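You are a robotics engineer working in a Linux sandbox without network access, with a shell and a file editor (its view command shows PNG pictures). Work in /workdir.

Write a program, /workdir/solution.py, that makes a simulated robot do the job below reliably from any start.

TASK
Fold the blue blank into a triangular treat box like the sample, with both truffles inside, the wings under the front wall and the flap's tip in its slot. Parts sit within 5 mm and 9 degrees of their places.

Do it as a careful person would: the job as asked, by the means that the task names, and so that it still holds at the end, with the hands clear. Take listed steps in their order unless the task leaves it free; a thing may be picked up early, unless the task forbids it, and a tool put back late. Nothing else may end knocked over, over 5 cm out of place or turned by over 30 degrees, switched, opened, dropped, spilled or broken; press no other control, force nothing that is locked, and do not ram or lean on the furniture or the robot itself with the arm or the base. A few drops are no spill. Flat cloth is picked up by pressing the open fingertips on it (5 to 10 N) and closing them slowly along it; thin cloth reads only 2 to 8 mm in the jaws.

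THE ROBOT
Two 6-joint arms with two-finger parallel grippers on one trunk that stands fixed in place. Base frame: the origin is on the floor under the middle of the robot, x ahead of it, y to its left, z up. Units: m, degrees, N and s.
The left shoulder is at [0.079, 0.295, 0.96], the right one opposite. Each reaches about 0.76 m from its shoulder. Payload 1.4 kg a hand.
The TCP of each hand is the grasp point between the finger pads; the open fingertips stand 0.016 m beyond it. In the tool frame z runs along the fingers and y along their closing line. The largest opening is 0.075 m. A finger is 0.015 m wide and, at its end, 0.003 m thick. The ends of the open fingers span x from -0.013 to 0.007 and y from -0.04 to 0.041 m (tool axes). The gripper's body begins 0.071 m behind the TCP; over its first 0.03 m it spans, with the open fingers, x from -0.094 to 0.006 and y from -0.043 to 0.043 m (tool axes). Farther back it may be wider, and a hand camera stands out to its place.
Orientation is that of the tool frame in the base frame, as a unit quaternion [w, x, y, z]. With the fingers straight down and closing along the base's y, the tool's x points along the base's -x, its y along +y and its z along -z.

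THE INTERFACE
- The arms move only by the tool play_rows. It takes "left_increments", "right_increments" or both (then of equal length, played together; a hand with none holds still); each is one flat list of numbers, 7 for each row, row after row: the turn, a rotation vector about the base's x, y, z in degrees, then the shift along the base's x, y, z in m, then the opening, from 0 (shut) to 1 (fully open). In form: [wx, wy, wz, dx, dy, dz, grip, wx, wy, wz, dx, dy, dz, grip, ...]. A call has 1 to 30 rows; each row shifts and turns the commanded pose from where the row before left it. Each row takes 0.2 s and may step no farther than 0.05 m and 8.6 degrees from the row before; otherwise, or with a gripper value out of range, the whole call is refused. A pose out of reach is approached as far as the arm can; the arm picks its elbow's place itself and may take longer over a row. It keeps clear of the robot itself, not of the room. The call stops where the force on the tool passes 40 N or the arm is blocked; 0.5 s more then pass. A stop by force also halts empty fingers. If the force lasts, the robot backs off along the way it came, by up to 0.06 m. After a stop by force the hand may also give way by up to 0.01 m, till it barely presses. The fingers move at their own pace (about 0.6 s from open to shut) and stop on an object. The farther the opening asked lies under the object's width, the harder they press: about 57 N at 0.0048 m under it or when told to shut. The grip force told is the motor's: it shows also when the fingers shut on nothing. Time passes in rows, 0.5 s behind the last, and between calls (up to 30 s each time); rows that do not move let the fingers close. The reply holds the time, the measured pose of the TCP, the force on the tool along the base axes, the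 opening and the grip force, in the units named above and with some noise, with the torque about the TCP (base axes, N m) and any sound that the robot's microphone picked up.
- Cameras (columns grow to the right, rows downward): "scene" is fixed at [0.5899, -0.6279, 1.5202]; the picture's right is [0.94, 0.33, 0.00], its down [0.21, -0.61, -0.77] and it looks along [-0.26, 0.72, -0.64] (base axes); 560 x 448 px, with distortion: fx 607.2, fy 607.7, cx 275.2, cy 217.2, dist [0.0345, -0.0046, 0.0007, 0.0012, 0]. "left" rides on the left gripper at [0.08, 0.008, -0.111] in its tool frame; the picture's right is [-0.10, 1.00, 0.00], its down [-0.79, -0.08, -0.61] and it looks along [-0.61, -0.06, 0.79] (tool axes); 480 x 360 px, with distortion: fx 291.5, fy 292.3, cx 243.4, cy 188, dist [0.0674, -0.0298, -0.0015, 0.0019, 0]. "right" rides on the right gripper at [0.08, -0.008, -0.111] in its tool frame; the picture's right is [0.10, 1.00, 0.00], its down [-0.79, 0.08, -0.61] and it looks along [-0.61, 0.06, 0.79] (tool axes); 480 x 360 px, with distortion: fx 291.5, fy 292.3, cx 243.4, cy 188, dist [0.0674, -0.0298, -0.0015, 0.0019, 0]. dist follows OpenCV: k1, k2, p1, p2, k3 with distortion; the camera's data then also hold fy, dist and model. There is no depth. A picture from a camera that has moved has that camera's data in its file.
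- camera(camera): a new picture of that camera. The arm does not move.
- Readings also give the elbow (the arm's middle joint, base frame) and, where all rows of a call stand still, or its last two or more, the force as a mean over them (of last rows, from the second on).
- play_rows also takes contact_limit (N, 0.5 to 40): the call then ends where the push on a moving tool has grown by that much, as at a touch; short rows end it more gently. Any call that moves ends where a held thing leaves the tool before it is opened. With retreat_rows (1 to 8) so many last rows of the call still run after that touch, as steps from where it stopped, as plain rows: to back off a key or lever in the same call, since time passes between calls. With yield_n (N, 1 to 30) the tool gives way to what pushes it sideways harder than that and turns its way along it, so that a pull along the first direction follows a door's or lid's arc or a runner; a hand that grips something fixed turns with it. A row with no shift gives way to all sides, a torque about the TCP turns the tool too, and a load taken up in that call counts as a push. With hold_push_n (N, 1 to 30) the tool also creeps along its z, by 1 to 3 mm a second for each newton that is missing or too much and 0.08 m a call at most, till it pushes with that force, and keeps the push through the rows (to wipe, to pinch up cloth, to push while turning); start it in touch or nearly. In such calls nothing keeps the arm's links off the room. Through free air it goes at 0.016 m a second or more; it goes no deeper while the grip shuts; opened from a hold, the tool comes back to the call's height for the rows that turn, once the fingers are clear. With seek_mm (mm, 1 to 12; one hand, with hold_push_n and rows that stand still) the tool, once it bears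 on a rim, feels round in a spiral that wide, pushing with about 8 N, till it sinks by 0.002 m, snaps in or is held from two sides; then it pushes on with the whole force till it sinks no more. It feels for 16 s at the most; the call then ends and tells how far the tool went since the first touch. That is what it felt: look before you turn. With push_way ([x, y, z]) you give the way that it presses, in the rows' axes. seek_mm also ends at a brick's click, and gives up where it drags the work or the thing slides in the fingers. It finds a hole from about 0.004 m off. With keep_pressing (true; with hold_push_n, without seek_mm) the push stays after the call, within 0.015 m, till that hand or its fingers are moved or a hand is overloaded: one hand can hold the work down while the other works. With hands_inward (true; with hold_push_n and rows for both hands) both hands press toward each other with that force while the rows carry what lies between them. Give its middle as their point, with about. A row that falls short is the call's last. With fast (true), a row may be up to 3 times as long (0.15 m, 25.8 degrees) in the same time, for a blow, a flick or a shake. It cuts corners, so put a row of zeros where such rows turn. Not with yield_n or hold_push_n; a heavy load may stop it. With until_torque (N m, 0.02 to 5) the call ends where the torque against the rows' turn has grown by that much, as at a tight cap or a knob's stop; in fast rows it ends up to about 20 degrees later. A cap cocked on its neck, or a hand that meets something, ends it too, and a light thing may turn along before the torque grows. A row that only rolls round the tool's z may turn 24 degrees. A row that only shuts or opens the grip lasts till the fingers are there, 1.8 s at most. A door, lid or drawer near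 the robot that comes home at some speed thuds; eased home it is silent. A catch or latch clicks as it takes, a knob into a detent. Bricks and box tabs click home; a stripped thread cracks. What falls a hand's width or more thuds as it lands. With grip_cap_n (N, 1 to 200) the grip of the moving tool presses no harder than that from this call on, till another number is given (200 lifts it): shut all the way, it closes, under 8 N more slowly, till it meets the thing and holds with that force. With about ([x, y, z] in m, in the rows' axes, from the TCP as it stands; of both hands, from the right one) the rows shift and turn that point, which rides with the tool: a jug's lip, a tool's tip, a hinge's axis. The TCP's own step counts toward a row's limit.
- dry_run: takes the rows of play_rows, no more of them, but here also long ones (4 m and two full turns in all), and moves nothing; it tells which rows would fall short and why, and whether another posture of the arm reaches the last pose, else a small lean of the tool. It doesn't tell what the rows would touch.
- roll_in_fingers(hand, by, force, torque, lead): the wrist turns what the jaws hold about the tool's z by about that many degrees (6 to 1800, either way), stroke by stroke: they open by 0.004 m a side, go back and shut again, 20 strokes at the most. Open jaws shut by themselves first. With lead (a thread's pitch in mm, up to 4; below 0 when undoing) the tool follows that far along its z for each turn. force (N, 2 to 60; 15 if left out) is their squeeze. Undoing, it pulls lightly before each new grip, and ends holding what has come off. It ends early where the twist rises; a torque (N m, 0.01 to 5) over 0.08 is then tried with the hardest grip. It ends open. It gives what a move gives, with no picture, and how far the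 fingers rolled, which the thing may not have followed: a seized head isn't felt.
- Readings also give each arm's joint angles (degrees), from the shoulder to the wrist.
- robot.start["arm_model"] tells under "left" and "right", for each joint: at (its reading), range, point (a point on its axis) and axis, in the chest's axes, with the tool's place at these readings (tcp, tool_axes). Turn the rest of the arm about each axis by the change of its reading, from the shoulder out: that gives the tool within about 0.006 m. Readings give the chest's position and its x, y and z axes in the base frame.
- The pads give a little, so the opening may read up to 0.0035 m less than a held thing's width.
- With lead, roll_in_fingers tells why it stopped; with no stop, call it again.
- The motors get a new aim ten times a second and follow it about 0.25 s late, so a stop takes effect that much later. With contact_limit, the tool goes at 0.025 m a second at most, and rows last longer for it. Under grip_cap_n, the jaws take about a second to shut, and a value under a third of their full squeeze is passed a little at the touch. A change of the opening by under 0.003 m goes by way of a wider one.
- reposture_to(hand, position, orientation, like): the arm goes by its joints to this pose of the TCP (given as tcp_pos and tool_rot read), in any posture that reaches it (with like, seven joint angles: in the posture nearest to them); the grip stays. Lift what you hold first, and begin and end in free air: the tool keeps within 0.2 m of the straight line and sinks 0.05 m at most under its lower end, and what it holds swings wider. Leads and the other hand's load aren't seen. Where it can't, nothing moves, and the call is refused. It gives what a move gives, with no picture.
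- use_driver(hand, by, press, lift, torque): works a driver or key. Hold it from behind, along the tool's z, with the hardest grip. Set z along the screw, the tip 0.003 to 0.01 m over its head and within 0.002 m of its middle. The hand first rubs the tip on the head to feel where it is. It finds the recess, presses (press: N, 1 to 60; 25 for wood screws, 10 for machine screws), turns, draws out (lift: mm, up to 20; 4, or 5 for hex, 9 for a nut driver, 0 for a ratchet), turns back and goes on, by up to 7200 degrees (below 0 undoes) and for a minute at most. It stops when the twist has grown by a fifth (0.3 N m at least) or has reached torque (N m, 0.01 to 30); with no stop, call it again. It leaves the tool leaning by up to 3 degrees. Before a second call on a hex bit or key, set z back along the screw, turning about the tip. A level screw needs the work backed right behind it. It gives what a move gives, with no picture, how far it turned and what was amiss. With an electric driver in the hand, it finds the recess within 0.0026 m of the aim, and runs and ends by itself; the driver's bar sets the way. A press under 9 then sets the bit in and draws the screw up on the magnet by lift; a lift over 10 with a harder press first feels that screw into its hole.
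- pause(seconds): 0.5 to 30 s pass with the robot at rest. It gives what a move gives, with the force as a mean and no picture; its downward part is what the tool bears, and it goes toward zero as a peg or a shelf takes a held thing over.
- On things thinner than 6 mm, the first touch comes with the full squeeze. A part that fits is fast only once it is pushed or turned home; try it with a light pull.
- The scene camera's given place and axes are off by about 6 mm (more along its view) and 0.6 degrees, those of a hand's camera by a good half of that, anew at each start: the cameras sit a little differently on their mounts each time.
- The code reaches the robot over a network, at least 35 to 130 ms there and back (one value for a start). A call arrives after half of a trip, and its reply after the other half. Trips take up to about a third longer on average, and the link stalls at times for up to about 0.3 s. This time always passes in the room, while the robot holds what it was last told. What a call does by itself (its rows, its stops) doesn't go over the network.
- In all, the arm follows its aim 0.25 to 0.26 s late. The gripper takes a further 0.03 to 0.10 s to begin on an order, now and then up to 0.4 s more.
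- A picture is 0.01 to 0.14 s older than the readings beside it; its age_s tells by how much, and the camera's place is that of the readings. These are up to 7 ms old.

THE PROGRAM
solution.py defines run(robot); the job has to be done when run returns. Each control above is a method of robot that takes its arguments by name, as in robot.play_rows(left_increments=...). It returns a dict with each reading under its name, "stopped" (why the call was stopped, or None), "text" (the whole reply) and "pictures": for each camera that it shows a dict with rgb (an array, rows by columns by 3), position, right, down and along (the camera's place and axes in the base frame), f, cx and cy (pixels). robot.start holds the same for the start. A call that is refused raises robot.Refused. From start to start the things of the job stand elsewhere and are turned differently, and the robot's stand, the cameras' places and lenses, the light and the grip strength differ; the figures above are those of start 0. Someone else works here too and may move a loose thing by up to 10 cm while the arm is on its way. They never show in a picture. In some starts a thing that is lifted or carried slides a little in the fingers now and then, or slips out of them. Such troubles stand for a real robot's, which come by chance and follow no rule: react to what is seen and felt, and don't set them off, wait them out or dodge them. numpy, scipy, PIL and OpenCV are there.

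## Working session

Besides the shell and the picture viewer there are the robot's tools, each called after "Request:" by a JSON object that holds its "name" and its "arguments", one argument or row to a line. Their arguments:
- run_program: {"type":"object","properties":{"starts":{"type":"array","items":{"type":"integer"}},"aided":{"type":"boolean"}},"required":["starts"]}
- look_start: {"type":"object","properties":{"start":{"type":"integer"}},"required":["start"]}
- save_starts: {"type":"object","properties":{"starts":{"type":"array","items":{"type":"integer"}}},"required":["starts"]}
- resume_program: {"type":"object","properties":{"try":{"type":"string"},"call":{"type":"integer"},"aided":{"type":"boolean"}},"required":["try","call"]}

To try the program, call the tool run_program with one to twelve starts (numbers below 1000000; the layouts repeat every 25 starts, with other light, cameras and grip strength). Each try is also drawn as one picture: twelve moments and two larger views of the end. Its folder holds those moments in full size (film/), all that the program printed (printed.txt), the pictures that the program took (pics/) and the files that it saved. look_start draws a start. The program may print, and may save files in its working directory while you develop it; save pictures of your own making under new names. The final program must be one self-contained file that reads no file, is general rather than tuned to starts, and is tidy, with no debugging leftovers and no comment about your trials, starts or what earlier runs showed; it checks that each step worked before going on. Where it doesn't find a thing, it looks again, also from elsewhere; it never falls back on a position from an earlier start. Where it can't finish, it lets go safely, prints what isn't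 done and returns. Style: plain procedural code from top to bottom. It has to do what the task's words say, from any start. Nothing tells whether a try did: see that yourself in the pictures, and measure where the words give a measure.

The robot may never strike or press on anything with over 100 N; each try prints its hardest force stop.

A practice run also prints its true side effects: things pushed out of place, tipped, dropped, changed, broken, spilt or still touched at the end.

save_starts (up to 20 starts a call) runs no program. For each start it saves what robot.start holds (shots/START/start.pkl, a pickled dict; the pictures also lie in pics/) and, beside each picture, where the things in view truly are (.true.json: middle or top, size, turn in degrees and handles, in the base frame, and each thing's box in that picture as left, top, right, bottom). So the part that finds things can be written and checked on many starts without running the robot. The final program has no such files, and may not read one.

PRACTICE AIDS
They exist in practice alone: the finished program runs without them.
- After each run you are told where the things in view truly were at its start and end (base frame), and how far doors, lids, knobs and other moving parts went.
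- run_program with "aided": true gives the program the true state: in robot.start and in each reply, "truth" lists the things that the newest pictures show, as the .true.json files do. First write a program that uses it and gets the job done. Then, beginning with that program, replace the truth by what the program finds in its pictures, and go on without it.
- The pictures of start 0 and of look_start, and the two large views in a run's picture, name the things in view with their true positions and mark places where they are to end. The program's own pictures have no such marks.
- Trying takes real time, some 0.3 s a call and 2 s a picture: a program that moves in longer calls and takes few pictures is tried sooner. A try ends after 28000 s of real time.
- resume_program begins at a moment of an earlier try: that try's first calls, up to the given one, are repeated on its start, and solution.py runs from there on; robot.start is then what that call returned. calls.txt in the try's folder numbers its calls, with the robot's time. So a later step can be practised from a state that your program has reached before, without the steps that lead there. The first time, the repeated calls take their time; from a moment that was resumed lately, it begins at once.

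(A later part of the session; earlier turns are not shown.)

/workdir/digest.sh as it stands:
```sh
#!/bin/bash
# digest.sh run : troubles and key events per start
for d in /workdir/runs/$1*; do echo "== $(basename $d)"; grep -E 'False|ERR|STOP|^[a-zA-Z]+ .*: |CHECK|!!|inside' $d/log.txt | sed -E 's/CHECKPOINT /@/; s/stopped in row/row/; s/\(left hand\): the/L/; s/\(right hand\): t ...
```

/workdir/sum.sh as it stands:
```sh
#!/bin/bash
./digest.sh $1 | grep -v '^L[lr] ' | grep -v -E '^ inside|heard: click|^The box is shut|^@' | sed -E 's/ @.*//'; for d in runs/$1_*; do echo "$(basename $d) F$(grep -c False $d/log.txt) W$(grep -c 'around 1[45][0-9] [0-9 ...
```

Request:
{"name": "run_program", "arguments": {
  "starts": [148,149,150,151,152,153,154,155,156,157],
  "aided": true
}}

```text
start 148: the program ran to its end; ended at 978 s after 604 calls; force stops 0; side effects: none; picture: runs/103_start148/film.png
truly, at the start (base frame, m): blue box blank middle [0.483, 0.168, 0.751], turned 17.0 degrees; gold truffle middle [0.516, -0.05, 0.764], turned -89.0 degrees; gold truffle middle [0.498, -0.12, 0.764], turned 5.0 degrees; ruler middle [0.47, -0.48, 0.751], turned -10.0 degrees; finished sample box middle [0.5, 0.495, 0.782], turned -111.0 degrees; blue box blank tip middle [0.437, 0.317, 0.751], turned to 0.0 degrees (shut 90.0, open 0.0); blue box blank flap middle [0.446, 0.287, 0.751], turned to 0.0 degrees (shut 120.0, open 0.0); blue box blank back middle [0.462, 0.236, 0.751], turned to 0.0 degrees (shut 120.0, open 0.0); kitchen scale tare button middle [0.654, -0.515, 0.769], slid to -0.0 (shut 0.0, open 0.002)
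truly, at the end (base frame, m): blue box blank middle [0.465, 0.165, 0.751], turned -27.0 degrees; ruler middle [0.47, -0.48, 0.751], turned -10.0 degrees; finished sample box middle [0.5, 0.495, 0.782], turned -111.0 degrees; blue box blank left end middle [0.422, 0.188, 0.77], turned to 93.8 degrees (shut 90.0, open 0.0); blue box blank back middle [0.473, 0.18, 0.782], turned to 120.5 degrees (shut 120.0, open 0.0); blue box blank flap middle [0.46, 0.157, 0.798], turned to 120.8 degrees (shut 120.0, open 0.0); blue box blank front middle [0.457, 0.15, 0.78], turned to 120.4 degrees (shut 120.0, open 0.0); blue box blank right end middle [0.509, 0.143, 0.77], turned to 90.7 degrees (shut 90.0, open 0.0); kitchen scale tare button middle [0.654, -0.515, 0.769], slid to -0.0 (shut 0.0, open 0.002); long blue card offcut middle [0.661, 0.471, 0.75], its own corners [[0.635, 0.523, 0.75], [0.66, 0.432, 0.75], [0.686, 0.456, 0.75], [0.686, 0.456, 0.75]], 100% lying open; truffle dish middle [0.517, -0.081, 0.754], turned -89.0 degrees; kitchen scale middle [0.74, -0.46, 0.759], turned -90.0 degrees
truly, parts that move: blue box blank tip turns from 90 (shut) to 0 (open) degrees: 0 at the start, 0 to 172 on the way, 91.4 at the end; blue box blank flap turns from 120 (shut) to 0 (open) degrees: 0 at the start, -9.7 to 120.8 on the way, 120.8 at the end; blue box blank back turns from 120 (shut) to 0 (open) degrees: 0 at the start, 0 to 120.6 on the way, 120.5 at the end; kitchen scale tare button slides from 0 (shut) to 2 (open) mm: -0 at the start, -0 to -0 on the way, -0 at the end; strip of glue dots on the roll turns from 45 (shut) to -60 (open) degrees: -0 at the start, -0 to -0 on the way, -0 at the end; blue box blank right end turns from 90 (shut) to 0 (open)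 degrees: 0 at the start, 0 to 166.6 on the way, 90.7 at the end; blue box blank left end turns from 90 (shut) to 0 (open) degrees: 0 at the start, 0 to 167.4 on the way, 93.8 at the end; blue box blank right wing turns from 90 (shut) to 0 (open) degrees: 0 at the start, -5.1 to 155.3 on the way, 89.5 at the end
The box is shut with both truffles inside.

start 149: the program ran to its end; ended at 911 s after 593 calls; force stops 0; side effects: none; picture: runs/103_start149/film.png
truly, at the start (base frame, m): blue box blank middle [0.493, 0.107, 0.751], turned 4.0 degrees; gold truffle middle [0.501, -0.094, 0.764], turned -108.0 degrees; gold truffle middle [0.482, -0.149, 0.764], turned -108.0 degrees; blue box blank left end middle [0.424, 0.102, 0.751], turned to 0.0 degrees (shut 90.0, open 0.0); blue box blank left wing middle [0.413, 0.075, 0.751], turned to 0.0 degrees (shut 90.0, open 0.0); blue box blank back middle [0.488, 0.178, 0.751], turned to 0.0 degrees (shut 120.0, open 0.0); blue box blank flap middle [0.484, 0.231, 0.751], turned to 0.0 degrees (shut 120.0, open 0.0); blue box blank tip middle [0.481, 0.262, 0.751], turned to 0.0 degrees (shut 90.0, open 0.0); blue box blank front middle [0.498, 0.038, 0.751], turned to 0.0 degrees (shut 120.0, open 0.0); ruler middle [0.47, -0.53, 0.751], turned -10.0 degrees; blue box blank right end middle [0.562, 0.113, 0.751], turned to 0.0 degrees (shut 90.0, open 0.0); blue box blank right wing middle [0.577, 0.087, 0.751], turned to 0.0 degrees (shut 90.0, open 0.0); finished sample box middle [0.508, 0.442, 0.782], turned -101.0 degrees; truffle dish middle [0.491, -0.122, 0.754], turned -108.0 degrees; base of the mint box middle [0.723, 0.143, 0.774], turned to -0.0 degrees (shut 0.0,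 open 19.0); right side of the mint box middle [0.727, 0.108, 0.766], turned to 0.0 degrees (shut 0.0, open 19.0)
truly, at the end (base frame, m): blue box blank middle [0.491, 0.104, 0.751], turned -24.0 degrees; finished sample box middle [0.508, 0.442, 0.782], turned -101.0 degrees; ruler middle [0.47, -0.53, 0.751], turned -10.0 degrees; blue box blank left end middle [0.447, 0.125, 0.77], turned to 93.3 degrees (shut 90.0, open 0.0); blue box blank back middle [0.498, 0.119, 0.782], turned to 120.5 degrees (shut 120.0, open 0.0); blue box blank flap middle [0.487, 0.095, 0.798], turned to 120.8 degrees (shut 120.0, open 0.0); long blue card offcut middle [0.661, 0.421, 0.75], its own corners [[0.635, 0.473, 0.75], [0.66, 0.382, 0.75], [0.686, 0.406, 0.75], [0.686, 0.406, 0.75]], 100% lying open; blue box blank front middle [0.484, 0.088, 0.78], turned to 120.4 degrees (shut 120.0, open 0.0); truffle dish middle [0.491, -0.122, 0.754], turned -108.0 degrees; kitchen scale tare button middle [0.654, -0.565, 0.769], slid to -0.0 (shut 0.0, open 0.002); blue box blank right end middle [0.537, 0.084, 0.77], turned to 91.3 degrees (shut 90.0, open 0.0)
truly, parts that move: blue box blank left end turns from 90 (shut) to 0 (open) degrees: 0 at the start, 0 to 167.2 on the way, 93.3 at the end; blue box blank left wing turns from 90 (shut) to 0 (open) degrees: 0 at the start, -7.5 to 156.7 on the way, 88.1 at the end; blue box blank back turns from 120 (shut) to 0 (open) degrees: 0 at the start, -0.2 to 120.6 on the way, 120.5 at the end; blue box blank flap turns from 120 (shut) to 0 (open) degrees: 0 at the start, -1.4 to 121 on the way, 120.8 at the end; blue box blank tip turns from 90 (shut) to 0 (open) degrees: 0 at the start, 0 to 172 on the way, 95.2 at the end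; blue box blank front turns from 120 (shut) to 0 (open) degrees: 0 at the start, 0 to 120.6 on the way, 120.4 at the end; blue box blank right end turns from 90 (shut) to 0 (open) degrees: 0 at the start, 0 to 166.8 on the way, 91.3 at the end; blue box blank right wing turns from 90 (shut) to 0 (open) degrees: 0 at the start, -6.1 to 152.3 on the way, 89.2 at the end
The box is shut with both truffles inside.

start 150: the program ran to its end; ended at 793 s after 509 calls; force stops 0; side effects: none; picture: runs/103_start150/film.png
truly, at the start (base frame, m): blue box blank middle [0.469, 0.188, 0.751], turned 14.0 degrees; gold truffle middle [0.432, 0.003, 0.764], turned -72.0 degrees; gold truffle middle [0.45, -0.052, 0.764], turned -72.0 degrees; blue box blank left end middle [0.402, 0.172, 0.751], turned to 0.0 degrees (shut 90.0, open 0.0); blue box blank back middle [0.451, 0.257, 0.751], turned to 0.0 degrees (shut 120.0, open 0.0); blue box blank left wing middle [0.396, 0.143, 0.751], turned to 0.0 degrees (shut 90.0, open 0.0); blue box blank flap middle [0.438, 0.309, 0.751], turned to 0.0 degrees (shut 120.0, open 0.0); ruler middle [0.42, -0.43, 0.751], turned -10.0 degrees; blue box blank tip middle [0.431, 0.339, 0.751], turned to 0.0 degrees (shut 90.0, open 0.0); blue box blank front middle [0.486, 0.121, 0.751], turned to 0.0 degrees (shut 120.0, open 0.0); blue box blank right end middle [0.536, 0.206, 0.751], turned to 0.0 degrees (shut 90.0, open 0.0); blue box blank right wing middle [0.555, 0.183, 0.751], turned to 0.0 degrees (shut 90.0, open 0.0); truffle dish middle [0.441, -0.025, 0.754], turned -72.0 degrees; base of the mint box middle [0.673, 0.243, 0.774], turned to -0.0 degrees (shut 0.0, open 19.0); right side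 of the mint box middle [0.677, 0.208, 0.766], turned to 0.0 degrees (shut 0.0, open 19.0); finished sample box middle [0.482, 0.538, 0.782], turned -120.0 degrees
truly, at the end (base frame, m): blue box blank middle [0.465, 0.17, 0.751], turned -20.0 degrees; ruler middle [0.42, -0.43, 0.751], turned -10.0 degrees; finished sample box middle [0.482, 0.538, 0.782], turned -120.0 degrees; blue box blank left end middle [0.419, 0.187, 0.77], turned to 92.2 degrees (shut 90.0, open 0.0); blue box blank back middle [0.47, 0.186, 0.782], turned to 120.5 degrees (shut 120.0, open 0.0); kitchen scale tare button middle [0.604, -0.465, 0.769], slid to -0.0 (shut 0.0, open 0.002); blue box blank flap middle [0.462, 0.161, 0.798], turned to 120.8 degrees (shut 120.0, open 0.0); blue box blank front middle [0.459, 0.153, 0.78], turned to 120.4 degrees (shut 120.0, open 0.0); long blue card offcut middle [0.611, 0.521, 0.75], its own corners [[0.585, 0.573, 0.75], [0.61, 0.483, 0.75], [0.636, 0.506, 0.75], [0.636, 0.506, 0.75]], 100% lying open; blue box blank right end middle [0.511, 0.154, 0.77], turned to 92.5 degrees (shut 90.0, open 0.0); kitchen scale middle [0.69, -0.41, 0.759], turned -90.0 degrees; blue card snippet middle [0.636, -0.216, 0.75], turned -125.0 degrees; base of the mint box middle [0.673, 0.243, 0.774], turned to -0.0 degrees (shut 0.0, open 19.0); taped front base flap of the blue box middle [0.699, 0.311, 0.77], turned to 0.1 degrees (shut 90.0, open 0.0); back base flap of the blue box middle [0.699, 0.344, 0.754], turned to -0.1 degrees (shut 90.0, open 0.0); right base tab of the blue box middle [0.725, 0.305, 0.774], turned to 90.0 degrees (shut 90.0, open 0.0)
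truly, parts that move: blue box blank left end turns from 90 (shut) to 0 (open) degrees: 0 at the start, 0 to 166.7 on the way, 92.2 at the end; blue box blank back turns from 120 (shut) to 0 (open) degrees: 0 at the start, 0 to 120.6 on the way, 120.5 at the end; blue box blank left wing turns from 90 (shut) to 0 (open) degrees: 0 at the start, -5.4 to 155.7 on the way, 88.7 at the end; blue box blank flap turns from 120 (shut) to 0 (open) degrees: 0 at the start, -4.7 to 120.8 on the way, 120.8 at the end; blue box blank tip turns from 90 (shut) to 0 (open) degrees: 0 at the start, 0 to 172 on the way, 94.6 at the end; blue box blank front turns from 120 (shut) to 0 (open) degrees: 0 at the start, 0 to 120.5 on the way, 120.4 at the end; blue box blank right end turns from 90 (shut) to 0 (open) degrees: 0 at the start, 0 to 167.2 on the way, 92.5 at the end; blue box blank right wing turns from 90 (shut) to 0 (open) degrees: 0 at the start, -7.4 to 151.3 on the way, 88.6 at the end
The box is shut with both truffles inside.

start 151: the program ran to its end; ended at 1000 s after 639 calls; force stops 0; side effects: none; picture: runs/103_start151/film.png
truly, at the start (base frame, m): blue box blank middle [0.524, 0.085, 0.751], turned 20.0 degrees; gold truffle middle [0.521, -0.147, 0.764], turned -111.0 degrees; gold truffle middle [0.518, -0.2, 0.764], turned 156.0 degrees; blue box blank left end middle [0.459, 0.062, 0.751], turned to 0.0 degrees (shut 90.0, open 0.0); blue box blank left wing middle [0.456, 0.033, 0.751], turned to 0.0 degrees (shut 90.0, open 0.0); blue box blank back middle [0.5, 0.152, 0.751], turned to 0.0 degrees (shut 120.0, open 0.0); blue box blank flap middle [0.482, 0.202, 0.751], turned to 0.0 degrees (shut 120.0, open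 0.0); blue box blank tip middle [0.472, 0.232, 0.751], turned to 0.0 degrees (shut 90.0, open 0.0); blue box blank front middle [0.547, 0.02, 0.751], turned to 0.0 degrees (shut 120.0, open 0.0); blue box blank right end middle [0.589, 0.109, 0.751], turned to 0.0 degrees (shut 90.0, open 0.0); ruler middle [0.52, -0.58, 0.751], turned -10.0 degrees; blue box blank right wing middle [0.611, 0.088, 0.751], turned to 0.0 degrees (shut 90.0, open 0.0); truffle dish middle [0.511, -0.174, 0.754], turned -111.0 degrees
truly, at the end (base frame, m): blue box blank middle [0.498, 0.092, 0.751], turned -28.0 degrees; ruler middle [0.52, -0.58, 0.751], turned -10.0 degrees; truffle dish middle [0.511, -0.174, 0.754], turned -111.0 degrees; blue box blank left end middle [0.454, 0.115, 0.77], turned to 92.6 degrees (shut 90.0, open 0.0); blue box blank back middle [0.506, 0.107, 0.782], turned to 120.2 degrees (shut 120.0, open 0.0); blue box blank flap middle [0.493, 0.083, 0.798], turned to 118.9 degrees (shut 120.0, open 0.0); blue box blank front middle [0.489, 0.076, 0.78], turned to 119.6 degrees (shut 120.0, open 0.0); blue box blank right end middle [0.542, 0.068, 0.77], turned to 88.3 degrees (shut 90.0, open 0.0); kitchen scale tare button middle [0.704, -0.615, 0.769], slid to -0.0 (shut 0.0, open 0.002)
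truly, parts that move: blue box blank left end turns from 90 (shut) to 0 (open) degrees: 0 at the start, 0 to 165.3 on the way, 92.6 at the end; blue box blank left wing turns from 90 (shut) to 0 (open) degrees: 0 at the start, -1.2 to 155.5 on the way, 87.4 at the end; blue box blank back turns from 120 (shut) to 0 (open) degrees: 0 at the start, 0 to 120.6 on the way, 120.2 at the end; blue box blank flap turns from 120 (shut) to 0 (open) degrees: 0 at the start, -3.9 to 118.9 on the way, 118.9 at the end; blue box blank tip turns from 90 (shut) to 0 (open) degrees: 0 at the start, 0 to 172 on the way, 96.3 at the end; blue box blank front turns from 120 (shut) to 0 (open) degrees: 0 at the start, 0 to 120.4 on the way, 119.6 at the end; blue box blank right end turns from 90 (shut) to 0 (open) degrees: 0 at the start, 0 to 166.3 on the way, 88.3 at the end; blue box blank right wing turns from 90 (shut) to 0 (open) degrees: 0 at the start, -4.4 to 154.9 on the way, 89.5 at the end
The box is shut with both truffles inside.

start 152: the program ran to its end; ended at 833 s after 517 calls; force stops 0; side effects: none; picture: runs/103_start152/film.png
truly, at the start (base frame, m): blue box blank middle [0.497, 0.161, 0.751], turned -24.0 degrees; gold truffle middle [0.423, -0.058, 0.764], turned -75.0 degrees; gold truffle middle [0.436, -0.099, 0.764], turned -81.0 degrees; ruler middle [0.42, -0.48, 0.751], turned -10.0 degrees; finished sample box middle [0.509, 0.51, 0.782], turned -70.0 degrees; kitchen scale tare button middle [0.604, -0.515, 0.769], slid to -0.0 (shut 0.0, open 0.002); long blue card offcut middle [0.611, 0.471, 0.75], its own corners [[0.585, 0.523, 0.75], [0.61, 0.433, 0.75], [0.636, 0.456, 0.75], [0.636, 0.456, 0.75]], 100%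 lying open; kitchen scale middle [0.69, -0.46, 0.759], turned -90.0 degrees; blue box blank tip middle [0.561, 0.303, 0.751], turned to 0.0 degrees (shut 90.0, open 0.0); blue box blank flap middle [0.548, 0.274, 0.751], turned to 0.0 degrees (shut 120.0, open 0.0); blue box blank left end middle [0.434, 0.189, 0.751], turned to 0.0 degrees (shut 90.0, open 0.0); blue box blank back middle [0.526, 0.226, 0.751], turned to 0.0 degrees (shut 120.0, open 0.0); blue box blank left wing middle [0.411, 0.171, 0.751], turned to 0.0 degrees (shut 90.0, open 0.0)
truly, at the end (base frame, m): blue box blank middle [0.484, 0.159, 0.751], turned -28.0 degrees; ruler middle [0.42, -0.48, 0.751], turned -10.0 degrees; blue box blank left end middle [0.441, 0.183, 0.77], turned to 92.1 degrees (shut 90.0, open 0.0); blue box blank back middle [0.492, 0.174, 0.782], turned to 120.5 degrees (shut 120.0, open 0.0); blue box blank flap middle [0.479, 0.15, 0.798], turned to 120.2 degrees (shut 120.0, open 0.0); blue box blank front middle [0.476, 0.143, 0.78], turned to 119.6 degrees (shut 120.0, open 0.0); kitchen scale tare button middle [0.604, -0.515, 0.769], slid to -0.0 (shut 0.0, open 0.002); kitchen scale middle [0.69, -0.46, 0.759], turned -90.0 degrees; truffle dish middle [0.431, -0.071, 0.754], turned -81.0 degrees; back base flap of the blue box middle [0.699, 0.294, 0.754], turned to -0.1 degrees (shut 90.0, open 0.0); taped front base flap of the blue box middle [0.699, 0.261, 0.77], turned to 0.1 degrees (shut 90.0, open 0.0); base of the mint box middle [0.673, 0.193, 0.774], turned to -0.0 degrees (shut 0.0, open 19.0); left base tab of the blue box middle [0.725, 0.3, 0.767], turned to 90.2 degrees (shut 90.0, open 0.0); right base tab of the blue box middle [0.725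, 0.255, 0.774], turned to 90.0 degrees (shut 90.0, open 0.0); left side of the blue box middle [0.748, 0.312, 0.774], turned to 1.6 degrees (shut -95.0, open 0.0); left side of the mint box middle [0.706, 0.206, 0.766], turned to 0.0 degrees (shut 0.0, open 19.0)
truly, parts that move: kitchen scale tare button slides from 0 (shut) to 2 (open) mm: -0 at the start, -0 to -0 on the way, -0 at the end; blue box blank tip turns from 90 (shut) to 0 (open) degrees: 0 at the start, 0 to 172 on the way, 90.1 at the end; blue box blank flap turns from 120 (shut) to 0 (open) degrees: 0 at the start, -1.5 to 120.2 on the way, 120.2 at the end; blue box blank left end turns from 90 (shut) to 0 (open) degrees: 0 at the start, 0 to 166.1 on the way, 92.1 at the end; blue box blank back turns from 120 (shut) to 0 (open) degrees: 0 at the start, 0 to 120.5 on the way, 120.5 at the end; blue box blank left wing turns from 90 (shut) to 0 (open) degrees: 0 at the start, -3.1 to 140.1 on the way, 87.7 at the end; strip of glue dots on the roll turns from 45 (shut) to -60 (open) degrees: -0 at the start, -0 to -0 on the way, -0 at the end; blue box blank right end turns from 90 (shut) to 0 (open) degrees: 0 at the start, 0 to 166 on the way, 90.8 at the end
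The box is shut with both truffles inside.

start 153: the program ran to its end; ended at 879 s after 538 calls; force stops 0; side effects: none; picture: runs/103_start153/film.png
truly, at the start (base frame, m): blue box blank middle [0.49, 0.089, 0.751], turned 5.0 degrees; gold truffle middle [0.424, -0.15, 0.764], turned -84.0 degrees; gold truffle middle [0.43, -0.208, 0.764], turned -84.0 degrees; truffle dish middle [0.427, -0.179, 0.754], turned -84.0 degrees; finished sample box middle [0.481, 0.365, 0.782], turned -120.0 degrees; blue box blank tip middle [0.476, 0.244, 0.751], turned to 0.0 degrees (shut 90.0, open 0.0); blue box blank left wing middle [0.411, 0.055, 0.751], turned to 0.0 degrees (shut 90.0, open 0.0); blue box blank front middle [0.496, 0.02, 0.751], turned to 0.0 degrees (shut 120.0, open 0.0); blue box blank flap middle [0.479, 0.213, 0.751], turned to 0.0 degrees (shut 120.0, open 0.0); blue box blank left end middle [0.421, 0.083, 0.751], turned to 0.0 degrees (shut 90.0, open 0.0); long blue card offcut middle [0.611, 0.371, 0.75], its own corners [[0.585, 0.423, 0.75], [0.61, 0.332, 0.75], [0.636, 0.356, 0.75], [0.636, 0.356, 0.75]], 100% lying open; blue box blank back middle [0.484, 0.16, 0.751], turned to 0.0 degrees (shut 120.0, open 0.0); ruler middle [0.42, -0.58, 0.751], turned -10.0 degrees; blue box blank right wing middle [0.575, 0.07, 0.751], turned to 0.0 degrees (shut 90.0, open 0.0); strip of glue dots on the roll middle [0.702, -0.34, 0.763], turned to -0.0 degrees (shut 45.0, open -60.0); blue box blank right end middle [0.559, 0.095, 0.751], turned to 0.0 degrees (shut 90.0, open 0.0)
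truly, at the end (base frame, m): blue box blank middle [0.473, 0.101, 0.751], turned -27.0 degrees; finished sample box middle [0.481, 0.365, 0.782], turned -120.0 degrees; ruler middle [0.42, -0.58, 0.751], turned -10.0 degrees; truffle dish middle [0.427, -0.179, 0.754], turned -84.0 degrees; blue box blank left end middle [0.43, 0.123, 0.77], turned to 94.1 degrees (shut 90.0, open 0.0); blue box blank back middle [0.481, 0.115, 0.782], turned to 120.5 degrees (shut 120.0, open 0.0); blue box blank flap middle [0.469, 0.092, 0.798], turned to 120.8 degrees (shut 120.0, open 0.0); blue box blank front middle [0.465, 0.085, 0.78], turned to 120.4 degrees (shut 120.0, open 0.0); kitchen scale tare button middle [0.604, -0.615, 0.769], slid to -0.0 (shut 0.0, open 0.002); blue box blank right end middle [0.517, 0.078, 0.77], turned to 91.7 degrees (shut 90.0, open 0.0); strip of glue dots on the roll middle [0.702, -0.34, 0.763], turned to -0.0 degrees (shut 45.0, open -60.0); kitchen scale middle [0.69, -0.56, 0.759], turned -90.0 degrees
truly, parts that move: blue box blank tip turns from 90 (shut) to 0 (open) degrees: 0 at the start, 0 to 172 on the way, 96.6 at the end; blue box blank left wing turns from 90 (shut) to 0 (open) degrees: 0 at the start, -8.8 to 153.9 on the way, 87.7 at the end; blue box blank front turns from 120 (shut) to 0 (open) degrees: 0 at the start, 0 to 120.5 on the way, 120.4 at the end; blue box blank flap turns from 120 (shut) to 0 (open) degrees: 0 at the start, -5.3 to 120.9 on the way, 120.8 at the end; blue box blank left end turns from 90 (shut) to 0 (open) degrees: 0 at the start, 0 to 167.3 on the way, 94.1 at the end; blue box blank back turns from 120 (shut) to 0 (open) degrees: 0 at the start, 0 to 120.6 on the way, 120.5 at the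 end; blue box blank right wing turns from 90 (shut) to 0 (open) degrees: 0 at the start, -4.2 to 155.4 on the way, 89.1 at the end; strip of glue dots on the roll turns from 45 (shut) to -60 (open) degrees: -0 at the start, -0 to -0 on the way, -0 at the end
The box is shut with both truffles inside.

start 154: the program ran to its end; ended at 977 s after 574 calls; force stops 0; side effects: none; picture: runs/103_start154/film.png
truly, at the start (base frame, m): blue box blank middle [0.534, 0.086, 0.751], turned 8.0 degrees; gold truffle middle [0.479, -0.157, 0.764], turned 42.0 degrees; gold truffle middle [0.48, -0.214, 0.764], turned -42.0 degrees; ruler middle [0.47, -0.58, 0.751], turned -10.0 degrees; finished sample box middle [0.583, 0.406, 0.782], turned -86.0 degrees; blue box blank tip middle [0.512, 0.24, 0.751], turned to 0.0 degrees (shut 90.0, open 0.0); blue box blank flap middle [0.516, 0.209, 0.751], turned to 0.0 degrees (shut 120.0, open 0.0); blue box blank back middle [0.524, 0.157, 0.751], turned to 0.0 degrees (shut 120.0, open 0.0); truffle dish middle [0.468, -0.172, 0.754], turned -85.0 degrees
truly, at the end (base frame, m): blue box blank middle [0.483, 0.097, 0.751], turned -29.0 degrees; ruler middle [0.47, -0.58, 0.751], turned -10.0 degrees; finished sample box middle [0.583, 0.406, 0.782], turned -86.0 degrees; truffle dish middle [0.468, -0.172, 0.754], turned -85.0 degrees; blue box blank left end middle [0.441, 0.122, 0.77], turned to 94.0 degrees (shut 90.0, open 0.0); blue box blank back middle [0.492, 0.112, 0.782], turned to 120.6 degrees (shut 120.0, open 0.0); blue box blank flap middle [0.479, 0.089, 0.798], turned to 119.5 degrees (shut 120.0, open 0.0); blue box blank front middle [0.475, 0.081, 0.78], turned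 to 119.4 degrees (shut 120.0, open 0.0); blue box blank tip middle [0.471, 0.075, 0.771], turned to -0.6 degrees (shut 90.0, open 0.0); kitchen scale tare button middle [0.654, -0.615, 0.769], slid to -0.0 (shut 0.0, open 0.002); blue box blank right end middle [0.527, 0.074, 0.77], turned to 91.8 degrees (shut 90.0, open 0.0)
truly, parts that move: blue box blank tip turns from 90 (shut) to 0 (open) degrees: 0 at the start, -0.6 to 120 on the way, -0.6 at the end; blue box blank flap turns from 120 (shut) to 0 (open) degrees: 0 at the start, -3 to 119.5 on the way, 119.5 at the end; blue box blank back turns from 120 (shut) to 0 (open) degrees: 0 at the start, 0 to 120.6 on the way, 120.6 at the end; strip of glue dots on the roll turns from 45 (shut) to -60 (open) degrees: -0 at the start, -0 to -0 on the way, -0 at the end; blue box blank front turns from 120 (shut) to 0 (open) degrees: 0 at the start, 0 to 120.5 on the way, 119.4 at the end; kitchen scale tare button slides from 0 (shut) to 2 (open) mm: -0 at the start, -0 to -0 on the way, -0 at the end; blue box blank left wing turns from 90 (shut) to 0 (open) degrees: 0 at the start, -10.6 to 154.4 on the way, 86.7 at the end; blue box blank left end turns from 90 (shut) to 0 (open) degrees: 0 at the start, 0 to 167.8 on the way, 94 at the end
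The box is not shut, and 2 of 2 truffles are inside. Stopped while shutting the box: the flap has caught with its tip outside the slot.

start 155: the program ran to its end; ended at 836 s after 525 calls; force stops 1, the hardest at 40 N; side effects: none; picture: runs/103_start155/film.png
truly, at the start (base frame, m): blue box blank middle [0.482, 0.144, 0.751], turned 26.0 degrees; gold truffle middle [0.488, -0.099, 0.764], turned -72.0 degrees; gold truffle middle [0.505, -0.145, 0.764], turned 37.0 degrees; blue box blank left end middle [0.42, 0.114, 0.751], turned to 0.0 degrees (shut 90.0, open 0.0); blue box blank left wing middle [0.42, 0.084, 0.751], turned to 0.0 degrees (shut 90.0, open 0.0); blue box blank back middle [0.451, 0.208, 0.751], turned to 0.0 degrees (shut 120.0, open 0.0); blue box blank flap middle [0.427, 0.255, 0.751], turned to 0.0 degrees (shut 120.0, open 0.0); blue box blank tip middle [0.414, 0.283, 0.751], turned to 0.0 degrees (shut 90.0, open 0.0); blue box blank front middle [0.513, 0.082, 0.751], turned to 0.0 degrees (shut 120.0, open 0.0); truffle dish middle [0.497, -0.127, 0.754], turned -72.0 degrees; blue box blank right end middle [0.544, 0.175, 0.751], turned to 0.0 degrees (shut 90.0, open 0.0); blue box blank right wing middle [0.568, 0.157, 0.751], turned to 0.0 degrees (shut 90.0, open 0.0); finished sample box middle [0.533, 0.46, 0.782], turned -71.0 degrees
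truly, at the end (base frame, m): blue box blank middle [0.459, 0.145, 0.751], turned -28.0 degrees; finished sample box middle [0.533, 0.46, 0.782], turned -71.0 degrees; ruler middle [0.47, -0.53, 0.751], turned -10.0 degrees; blue box blank left end middle [0.416, 0.169, 0.77], turned to 90.7 degrees (shut 90.0, open 0.0); blue box blank back middle [0.467, 0.16, 0.782], turned to 120.5 degrees (shut 120.0, open 0.0); blue box blank flap middle [0.455, 0.137, 0.798], turned to 120.8 degrees (shut 120.0, open 0.0); blue box blank front middle [0.451, 0.13, 0.78], turned to 120.4 degrees (shut 120.0, open 0.0); blue box blank right end middle [0.503, 0.122, 0.77], turned to 91.1 degrees (shut 90.0, open 0.0); long blue card offcut middle [0.661, 0.421, 0.75], its own corners [[0.635, 0.473, 0.75], [0.66, 0.382, 0.75], [0.686, 0.406, 0.75], [0.686, 0.406, 0.75]], 100% lying open; truffle dish middle [0.497, -0.127, 0.754], turned -72.0 degrees; kitchen scale tare button middle [0.654, -0.565, 0.769], slid to -0.0 (shut 0.0, open 0.002); kitchen scale middle [0.74, -0.51, 0.759], turned -90.0 degrees
truly, parts that move: blue box blank left end turns from 90 (shut) to 0 (open) degrees: 0 at the start, 0 to 166.6 on the way, 90.7 at the end; blue box blank left wing turns from 90 (shut) to 0 (open) degrees: 0 at the start, -4.9 to 137.3 on the way, 89.4 at the end; blue box blank back turns from 120 (shut) to 0 (open) degrees: 0 at the start, 0 to 120.5 on the way, 120.5 at the end; blue box blank flap turns from 120 (shut) to 0 (open) degrees: 0 at the start, -0.9 to 120.8 on the way, 120.8 at the end; blue box blank tip turns from 90 (shut) to 0 (open) degrees: 0 at the start, 0 to 172 on the way, 90.1 at the end; blue box blank front turns from 120 (shut) to 0 (open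) degrees: 0 at the start, 0 to 120.4 on the way, 120.4 at the end; blue box blank right end turns from 90 (shut) to 0 (open) degrees: 0 at the start, 0 to 165.9 on the way, 91.1 at the end; blue box blank right wing turns from 90 (shut) to 0 (open) degrees: 0 at the start, -3.1 to 156.3 on the way, 89.2 at the end
The box is shut with both truffles inside.

start 156: the program ran to its end; ended at 1249 s after 765 calls; force stops 0; side effects: none; picture: runs/103_start156/film.png
truly, at the start (base frame, m): blue box blank middle [0.539, 0.097, 0.751], turned -16.0 degrees; gold truffle middle [0.489, -0.094, 0.764], turned -87.0 degrees; gold truffle middle [0.492, -0.152, 0.764], turned -87.0 degrees; ruler middle [0.47, -0.53, 0.751], turned -10.0 degrees; finished sample box middle [0.562, 0.46, 0.782], turned -88.0 degrees; blue box blank tip middle [0.58, 0.247, 0.751], turned to 0.0 degrees (shut 90.0, open 0.0); blue box blank flap middle [0.572, 0.217, 0.751], turned to 0.0 degrees (shut 120.0, open 0.0); blue box blank left end middle [0.472, 0.116, 0.751], turned to 0.0 degrees (shut 90.0, open 0.0); long blue card offcut middle [0.661, 0.421, 0.75], its own corners [[0.635, 0.473, 0.75], [0.66, 0.382, 0.75], [0.686, 0.406, 0.75], [0.686, 0.406, 0.75]], 100% lying open
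truly, at the end (base frame, m): ruler middle [0.47, -0.53, 0.751], turned -10.0 degrees; finished sample box middle [0.562, 0.46, 0.782], turned -88.0 degrees; blue box blank left end middle [0.444, 0.127, 0.77], turned to 91.4 degrees (shut 90.0, open 0.0); blue box blank back middle [0.495, 0.119, 0.782], turned to 120.5 degrees (shut 120.0, open 0.0); long blue card offcut middle [0.661, 0.421, 0.75], its own corners [[0.635, 0.473, 0.75], [0.66, 0.382, 0.75], [0.686, 0.406, 0.75], [0.686, 0.406, 0.75]], 100% lying open; blue box blank flap middle [0.483, 0.096, 0.798], turned to 120.2 degrees (shut 120.0, open 0.0); blue box blank front middle [0.48, 0.088, 0.78], turned to 119.6 degrees (shut 120.0, open 0.0); kitchen scale tare button middle [0.654, -0.565, 0.769], slid to -0.0 (shut 0.0, open 0.002); kitchen scale middle [0.74, -0.51, 0.759], turned -90.0 degrees
truly, parts that move: blue box blank tip turns from 90 (shut) to 0 (open) degrees: 0 at the start, 0 to 172 on the way, 92.6 at the end; blue box blank flap turns from 120 (shut) to 0 (open) degrees: 0 at the start, 0 to 120.2 on the way, 120.2 at the end; blue box blank left end turns from 90 (shut) to 0 (open) degrees: 0 at the start, 0 to 167.8 on the way, 91.4 at the end; strip of glue dots on the roll turns from 45 (shut) to -60 (open) degrees: -0 at the start, -0 to -0 on the way, -0 at the end; kitchen scale tare button slides from 0 (shut) to 2 (open) mm: -0 at the start, -0 to -0 on the way, -0 at the end; blue box blank front turns from 120 (shut) to 0 (open) degrees: 0 at the start, -0.1 to 120.4 on the way, 119.6 at the end; blue box blank right wing turns from 90 (shut) to 0 (open) degrees: 0 at the start, -6.4 to 156.5 on the way, 87.7 at the end; blue box blank back turns from 120 (shut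) to 0 (open) degrees: 0 at the start, -0.1 to 120.5 on the way, 120.5 at the end
The box is shut with both truffles inside.

start 157: the program ran to its end; ended at 772 s after 476 calls; force stops 0; side effects: none; picture: runs/103_start157/film.png
truly, at the start (base frame, m): blue box blank middle [0.49, 0.087, 0.751], turned 3.0 degrees; gold truffle middle [0.416, -0.135, 0.764], turned 67.0 degrees; gold truffle middle [0.408, -0.181, 0.764], turned -84.0 degrees; blue box blank left end middle [0.421, 0.084, 0.751], turned to 0.0 degrees (shut 90.0, open 0.0); blue box blank left wing middle [0.409, 0.057, 0.751], turned to 0.0 degrees (shut 90.0, open 0.0); blue box blank back middle [0.487, 0.158, 0.751], turned to 0.0 degrees (shut 120.0, open 0.0); blue box blank flap middle [0.485, 0.211, 0.751], turned to 0.0 degrees (shut 120.0, open 0.0); blue box blank front middle [0.494, 0.018, 0.751], turned to 0.0 degrees (shut 120.0, open 0.0); ruler middle [0.42, -0.58, 0.751], turned -10.0 degrees; blue box blank right end middle [0.56, 0.091, 0.751], turned to 0.0 degrees (shut 90.0, open 0.0); blue box blank right wing middle [0.574, 0.065, 0.751], turned to 0.0 degrees (shut 90.0, open 0.0); truffle dish middle [0.405, -0.152, 0.754], turned -84.0 degrees; finished sample box middle [0.511, 0.417, 0.782], turned -90.0 degrees; base of the mint box middle [0.673, 0.093, 0.774], turned to -0.0 degrees (shut 0.0, open 19.0); right side of the mint box middle [0.677, 0.058, 0.766], turned to 0.0 degrees (shut 0.0, open 19.0); front of the mint box middle [0.696, 0.071, 0.78], turned to -0.0 degrees (shut 0.0, open 19.0)
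truly, at the end (base frame, m): finished sample box middle [0.511, 0.417, 0.782], turned -90.0 degrees; ruler middle [0.42, -0.58, 0.751], turned -10.0 degrees; truffle dish middle [0.405, -0.152, 0.754], turned -84.0 degrees; long blue card offcut middle [0.611, 0.371, 0.75], its own corners [[0.585, 0.423, 0.75], [0.61, 0.332, 0.75], [0.636, 0.356, 0.75], [0.636, 0.356, 0.75]], 100% lying open; blue box blank left end middle [0.432, 0.124, 0.77], turned to 93.1 degrees (shut 90.0, open 0.0); blue box blank back middle [0.483, 0.117, 0.782], turned to 120.5 degrees (shut 120.0, open 0.0); blue box blank flap middle [0.471, 0.093, 0.798], turned to 120.8 degrees (shut 120.0, open 0.0); kitchen scale tare button middle [0.604, -0.615, 0.769], slid to -0.0 (shut 0.0, open 0.002); blue box blank front middle [0.468, 0.086, 0.78], turned to 120.4 degrees (shut 120.0, open 0.0); blue box blank right end middle [0.52, 0.081, 0.77], turned to 92.4 degrees (shut 90.0, open 0.0); floral paper triangle middle [0.708, 0.341, 0.75], its own corners [[0.671, 0.355, 0.75], [0.709, 0.301, 0.75], [0.709, 0.301, 0.75], [0.745, 0.367, 0.75]], 100% lying open; kitchen scale middle [0.69, -0.56, 0.759], turned -90.0 degrees
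truly, parts that move: blue box blank left end turns from 90 (shut) to 0 (open) degrees: 0 at the start, 0 to 166.4 on the way, 93.1 at the end; blue box blank left wing turns from 90 (shut) to 0 (open) degrees: 0 at the start, -4.2 to 153.1 on the way, 88.3 at the end; blue box blank back turns from 120 (shut) to 0 (open) degrees: 0 at the start, 0 to 120.6 on the way, 120.5 at the end; blue box blank flap turns from 120 (shut) to 0 (open) degrees: 0 at the start, -4.4 to 120.8 on the way, 120.8 at the end; blue box blank front turns from 120 (shut) to 0 (open) degrees: 0 at the start, 0 to 120.4 on the way, 120.4 at the end; blue box blank right end turns from 90 (shut) to 0 (open) degrees: 0 at the start, 0 to 166.4 on the way, 92.4 at the end; blue box blank right wing turns from 90 (shut) to 0 (open) degrees: 0 at the start, -4.5 to 154.3 on the way, 88.7 at the end; base of the mint box turns from 0 (shut) to 19 (open) degrees: -0 at the start, -0 to -0 on the way, -0 at the end
The box is shut with both truffles inside.
```

```bash
cd /workdir && ./sum.sh 103 | cut -c1-200; awk '/CHECKPOINT raised/,/CHECKPOINT tip/' runs/103_start154/log.txt | cut -c1-190
```

```text
== 103_start148
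 !! 260 left hand out of reach, approached as far as the arm can: row 1 (row 1: the arm can't take that pose f
putting the truffles in: the truffle is not in the fingers 
 STOP 436 row 4 R held thing left the tool; the comma 0.0745 0.0 
putting the truffles in: row 4 R held thing left the tool  
putting the truffles in: the truffle is not where it was 
putting the truffles in: the truffle is not in the fingers 
 STOP 590 row 4 L held thing left the tool 0.027 0.1 
== 103_start149
 STOP 94 row 2 L held thing left the tool 0.0488 0.0
putting the truffles in: the truffle is not where it was 
== 103_start150
== 103_start151
 STOP 73 row 3 L held thing left the tool 0.05 0.1 
folding the ends: row 3 L held thing left the tool  
 STOP 522 row 4 R held thing left the tool; the comma 0.075 0.1 
 STOP 545 row 8 R held thing left the tool; the comma 0.075 0.0 
putting the truffles in: row 8 R held thing left the tool  
== 103_start152

folding the ends: the blank is not where it was 
 !! 83 left hand out of reach, approached as far as the arm can: row 1 (row 1: the arm can't take that pose fr
== 103_start153
== 103_start154
 STOP 88 row 7 L held thing left the tool 0.0508 1.4
 STOP 406 row 8 R held thing left the tool; the comma 0.0745 0.1 
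putting the truffles in: row 8 R held thing left the tool  
The box is not shut, and 2 of 2 truffles are inside. Stopped while shutting the box: the flap has caught with  
== 103_start155
 STOP 78 row 7 L held thing left the tool 0.0491 0.1 
folding the ends: row 7 L held thing left the tool  
 STOP 95 row 2 L force on the tool passed its limit a 0.0546 3.5 
folding the ends: row 2 L force on the tool passed its limit at 40 N (the readings are from after the stop)  
 !! 143 left hand out of reach, approached as far as the arm can: row 1 (row 1: the arm can't take that pose f
== 103_start156
 STOP 99 row 2 L held thing left the tool 0.0522 0.0 
folding the ends: the fingers missed the right end 
folding the ends: the fingers missed the right end 
folding the ends: the fingers missed the right end
folding the left wing: the fingers did not get around the left end
putting the truffles in: the truffle is not in the fingers 
putting the truffles in: the truffle is not in the fingers 
== 103_start157
103_start148 F0 W2 P0 C1 19 204 264 297 338 354 396 552  inside[([-3.9,6.1,11.5]),([26.9,4.5,11.5])]0
103_start149 F0 W3 P0 C1 21 204 305 340 409 427 461 545  inside[([20.4,-4.6,11.5]),([-5.4,5.6,11.5])]0
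103_start150 F0 W2 P0 C1 19 173 238 270 338 356 388 455  inside[([13.5,-0.1,11.5]),([-6.8,13.3,11.5])]0
103_start151 F0 W3 P0 C1 19 227 330 361 430 448 496 589  inside[([20.5,1.9,11.5]),([-9.,18.6,11.5])]0
103_start152 F2 W2 P0 C1 19 159 225 255 323 357 402 461  inside[([12.3,-1.1,11.5]),([-9.6,8.4,11.5])]0
103_start153 F0 W2 P0 C1 19 223 283 314 382 399 431 485  inside[([19.9,-8.5,11.5]),([-6.1,0.5,11.5])]0
103_start154 F0 W2 P0 C1 19 212 279 308 351 369 394 482  inside[([-7.5,-0.5,11.5]),([20.9,-3.9,11.5])]0
103_start155 F0 W2 P0 C1 19 203 264 296 363 381 411 471  inside[([-7.1,-0.2,11.5]),([22.4,-2.5,11.5])]0
103_start156 F0 W2 P0 C1 21 354 429 460 503 520 550 715  inside[([-8.8,8.8,11.5]),([18.1,1.6,11.5])]0
103_start157 F0 W2 P0 C1 19 160 222 253 296 314 357 423  inside[([10.,-5.4,11.5]),([-11.4,8.3,11.5])]0
CHECKPOINT raised 308
Ll 310 True 108/108 b2.9  j [-1.1  0.3 -0.1] [478  89 -18] T 468 81 -18  
Ll 316 True 107/108 b1.6  j [-0.7 -0.2 -0.3] [478  89 -18] T 468 81 -18  
  around 322 w 15.4 f 0.1 F [ 2.8  0.9 -0.7] tip [ 3.3 -0.1 -1.5] T 468 81 -18 
  pinched 324 w 0.3 f 59.6 F [ 7.9  2.  -1. ] tip [ 3.4 -0.2 -1.5] T 467 82 -18 back=22 flap=2 tip=18
  rolled 326 w 0.3 f 59.3 F [-6.5  3.1  3.9] tip [-26.3  -3.4 -30.9] T 464 61 -19 t21 flap=7 tip=120
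Ll 331 True 94/96 b2.7  j [6.7 3.7 1.2] [473  87 -18] T 462 76 -18 back=21 flap=1 tip=64 
Ll 332 True 102/104 b1.0  j [ 0.1 -0.1  0.3] [472  88 -18] T 462 76 -18  
Ll 334 True 151/153 b1.9  j [-1.   1.5 -1.6] [472  87 -18] T 462 76 -18  
Ll 336 True 73/73 b2.0  j [ 1.1 -2.2  0.8] [471  87 -18] T 462 76 -18  
  pinned 28 reach 178 342 w 36.0 f 0.0 F [-3.8  1.6 10.8] tip [-17.6  -2.9 -38.9] 
  scooped 344 w 24.1 f 3.3 F [-0.8  3.1  8.3] tip [-20.7  -3.4 -38.2] T 462 77 -19 t21 tip=95
Ll 348 True 90/90 b1.5  j [-0.7  1.6  0.8] [469  87 -19] T 460 77 -20 tip=85 
Ll 349 True 89/89 b1.1  j [-0.2 -0.2  0.1] [469  87 -19] T 460 77 -20  
Ll 351 True 142/142 b2.1  j [-0.2 -1.  -1.1] [468  88 -20] T 460 77 -20  
CHECKPOINT tip 351
```

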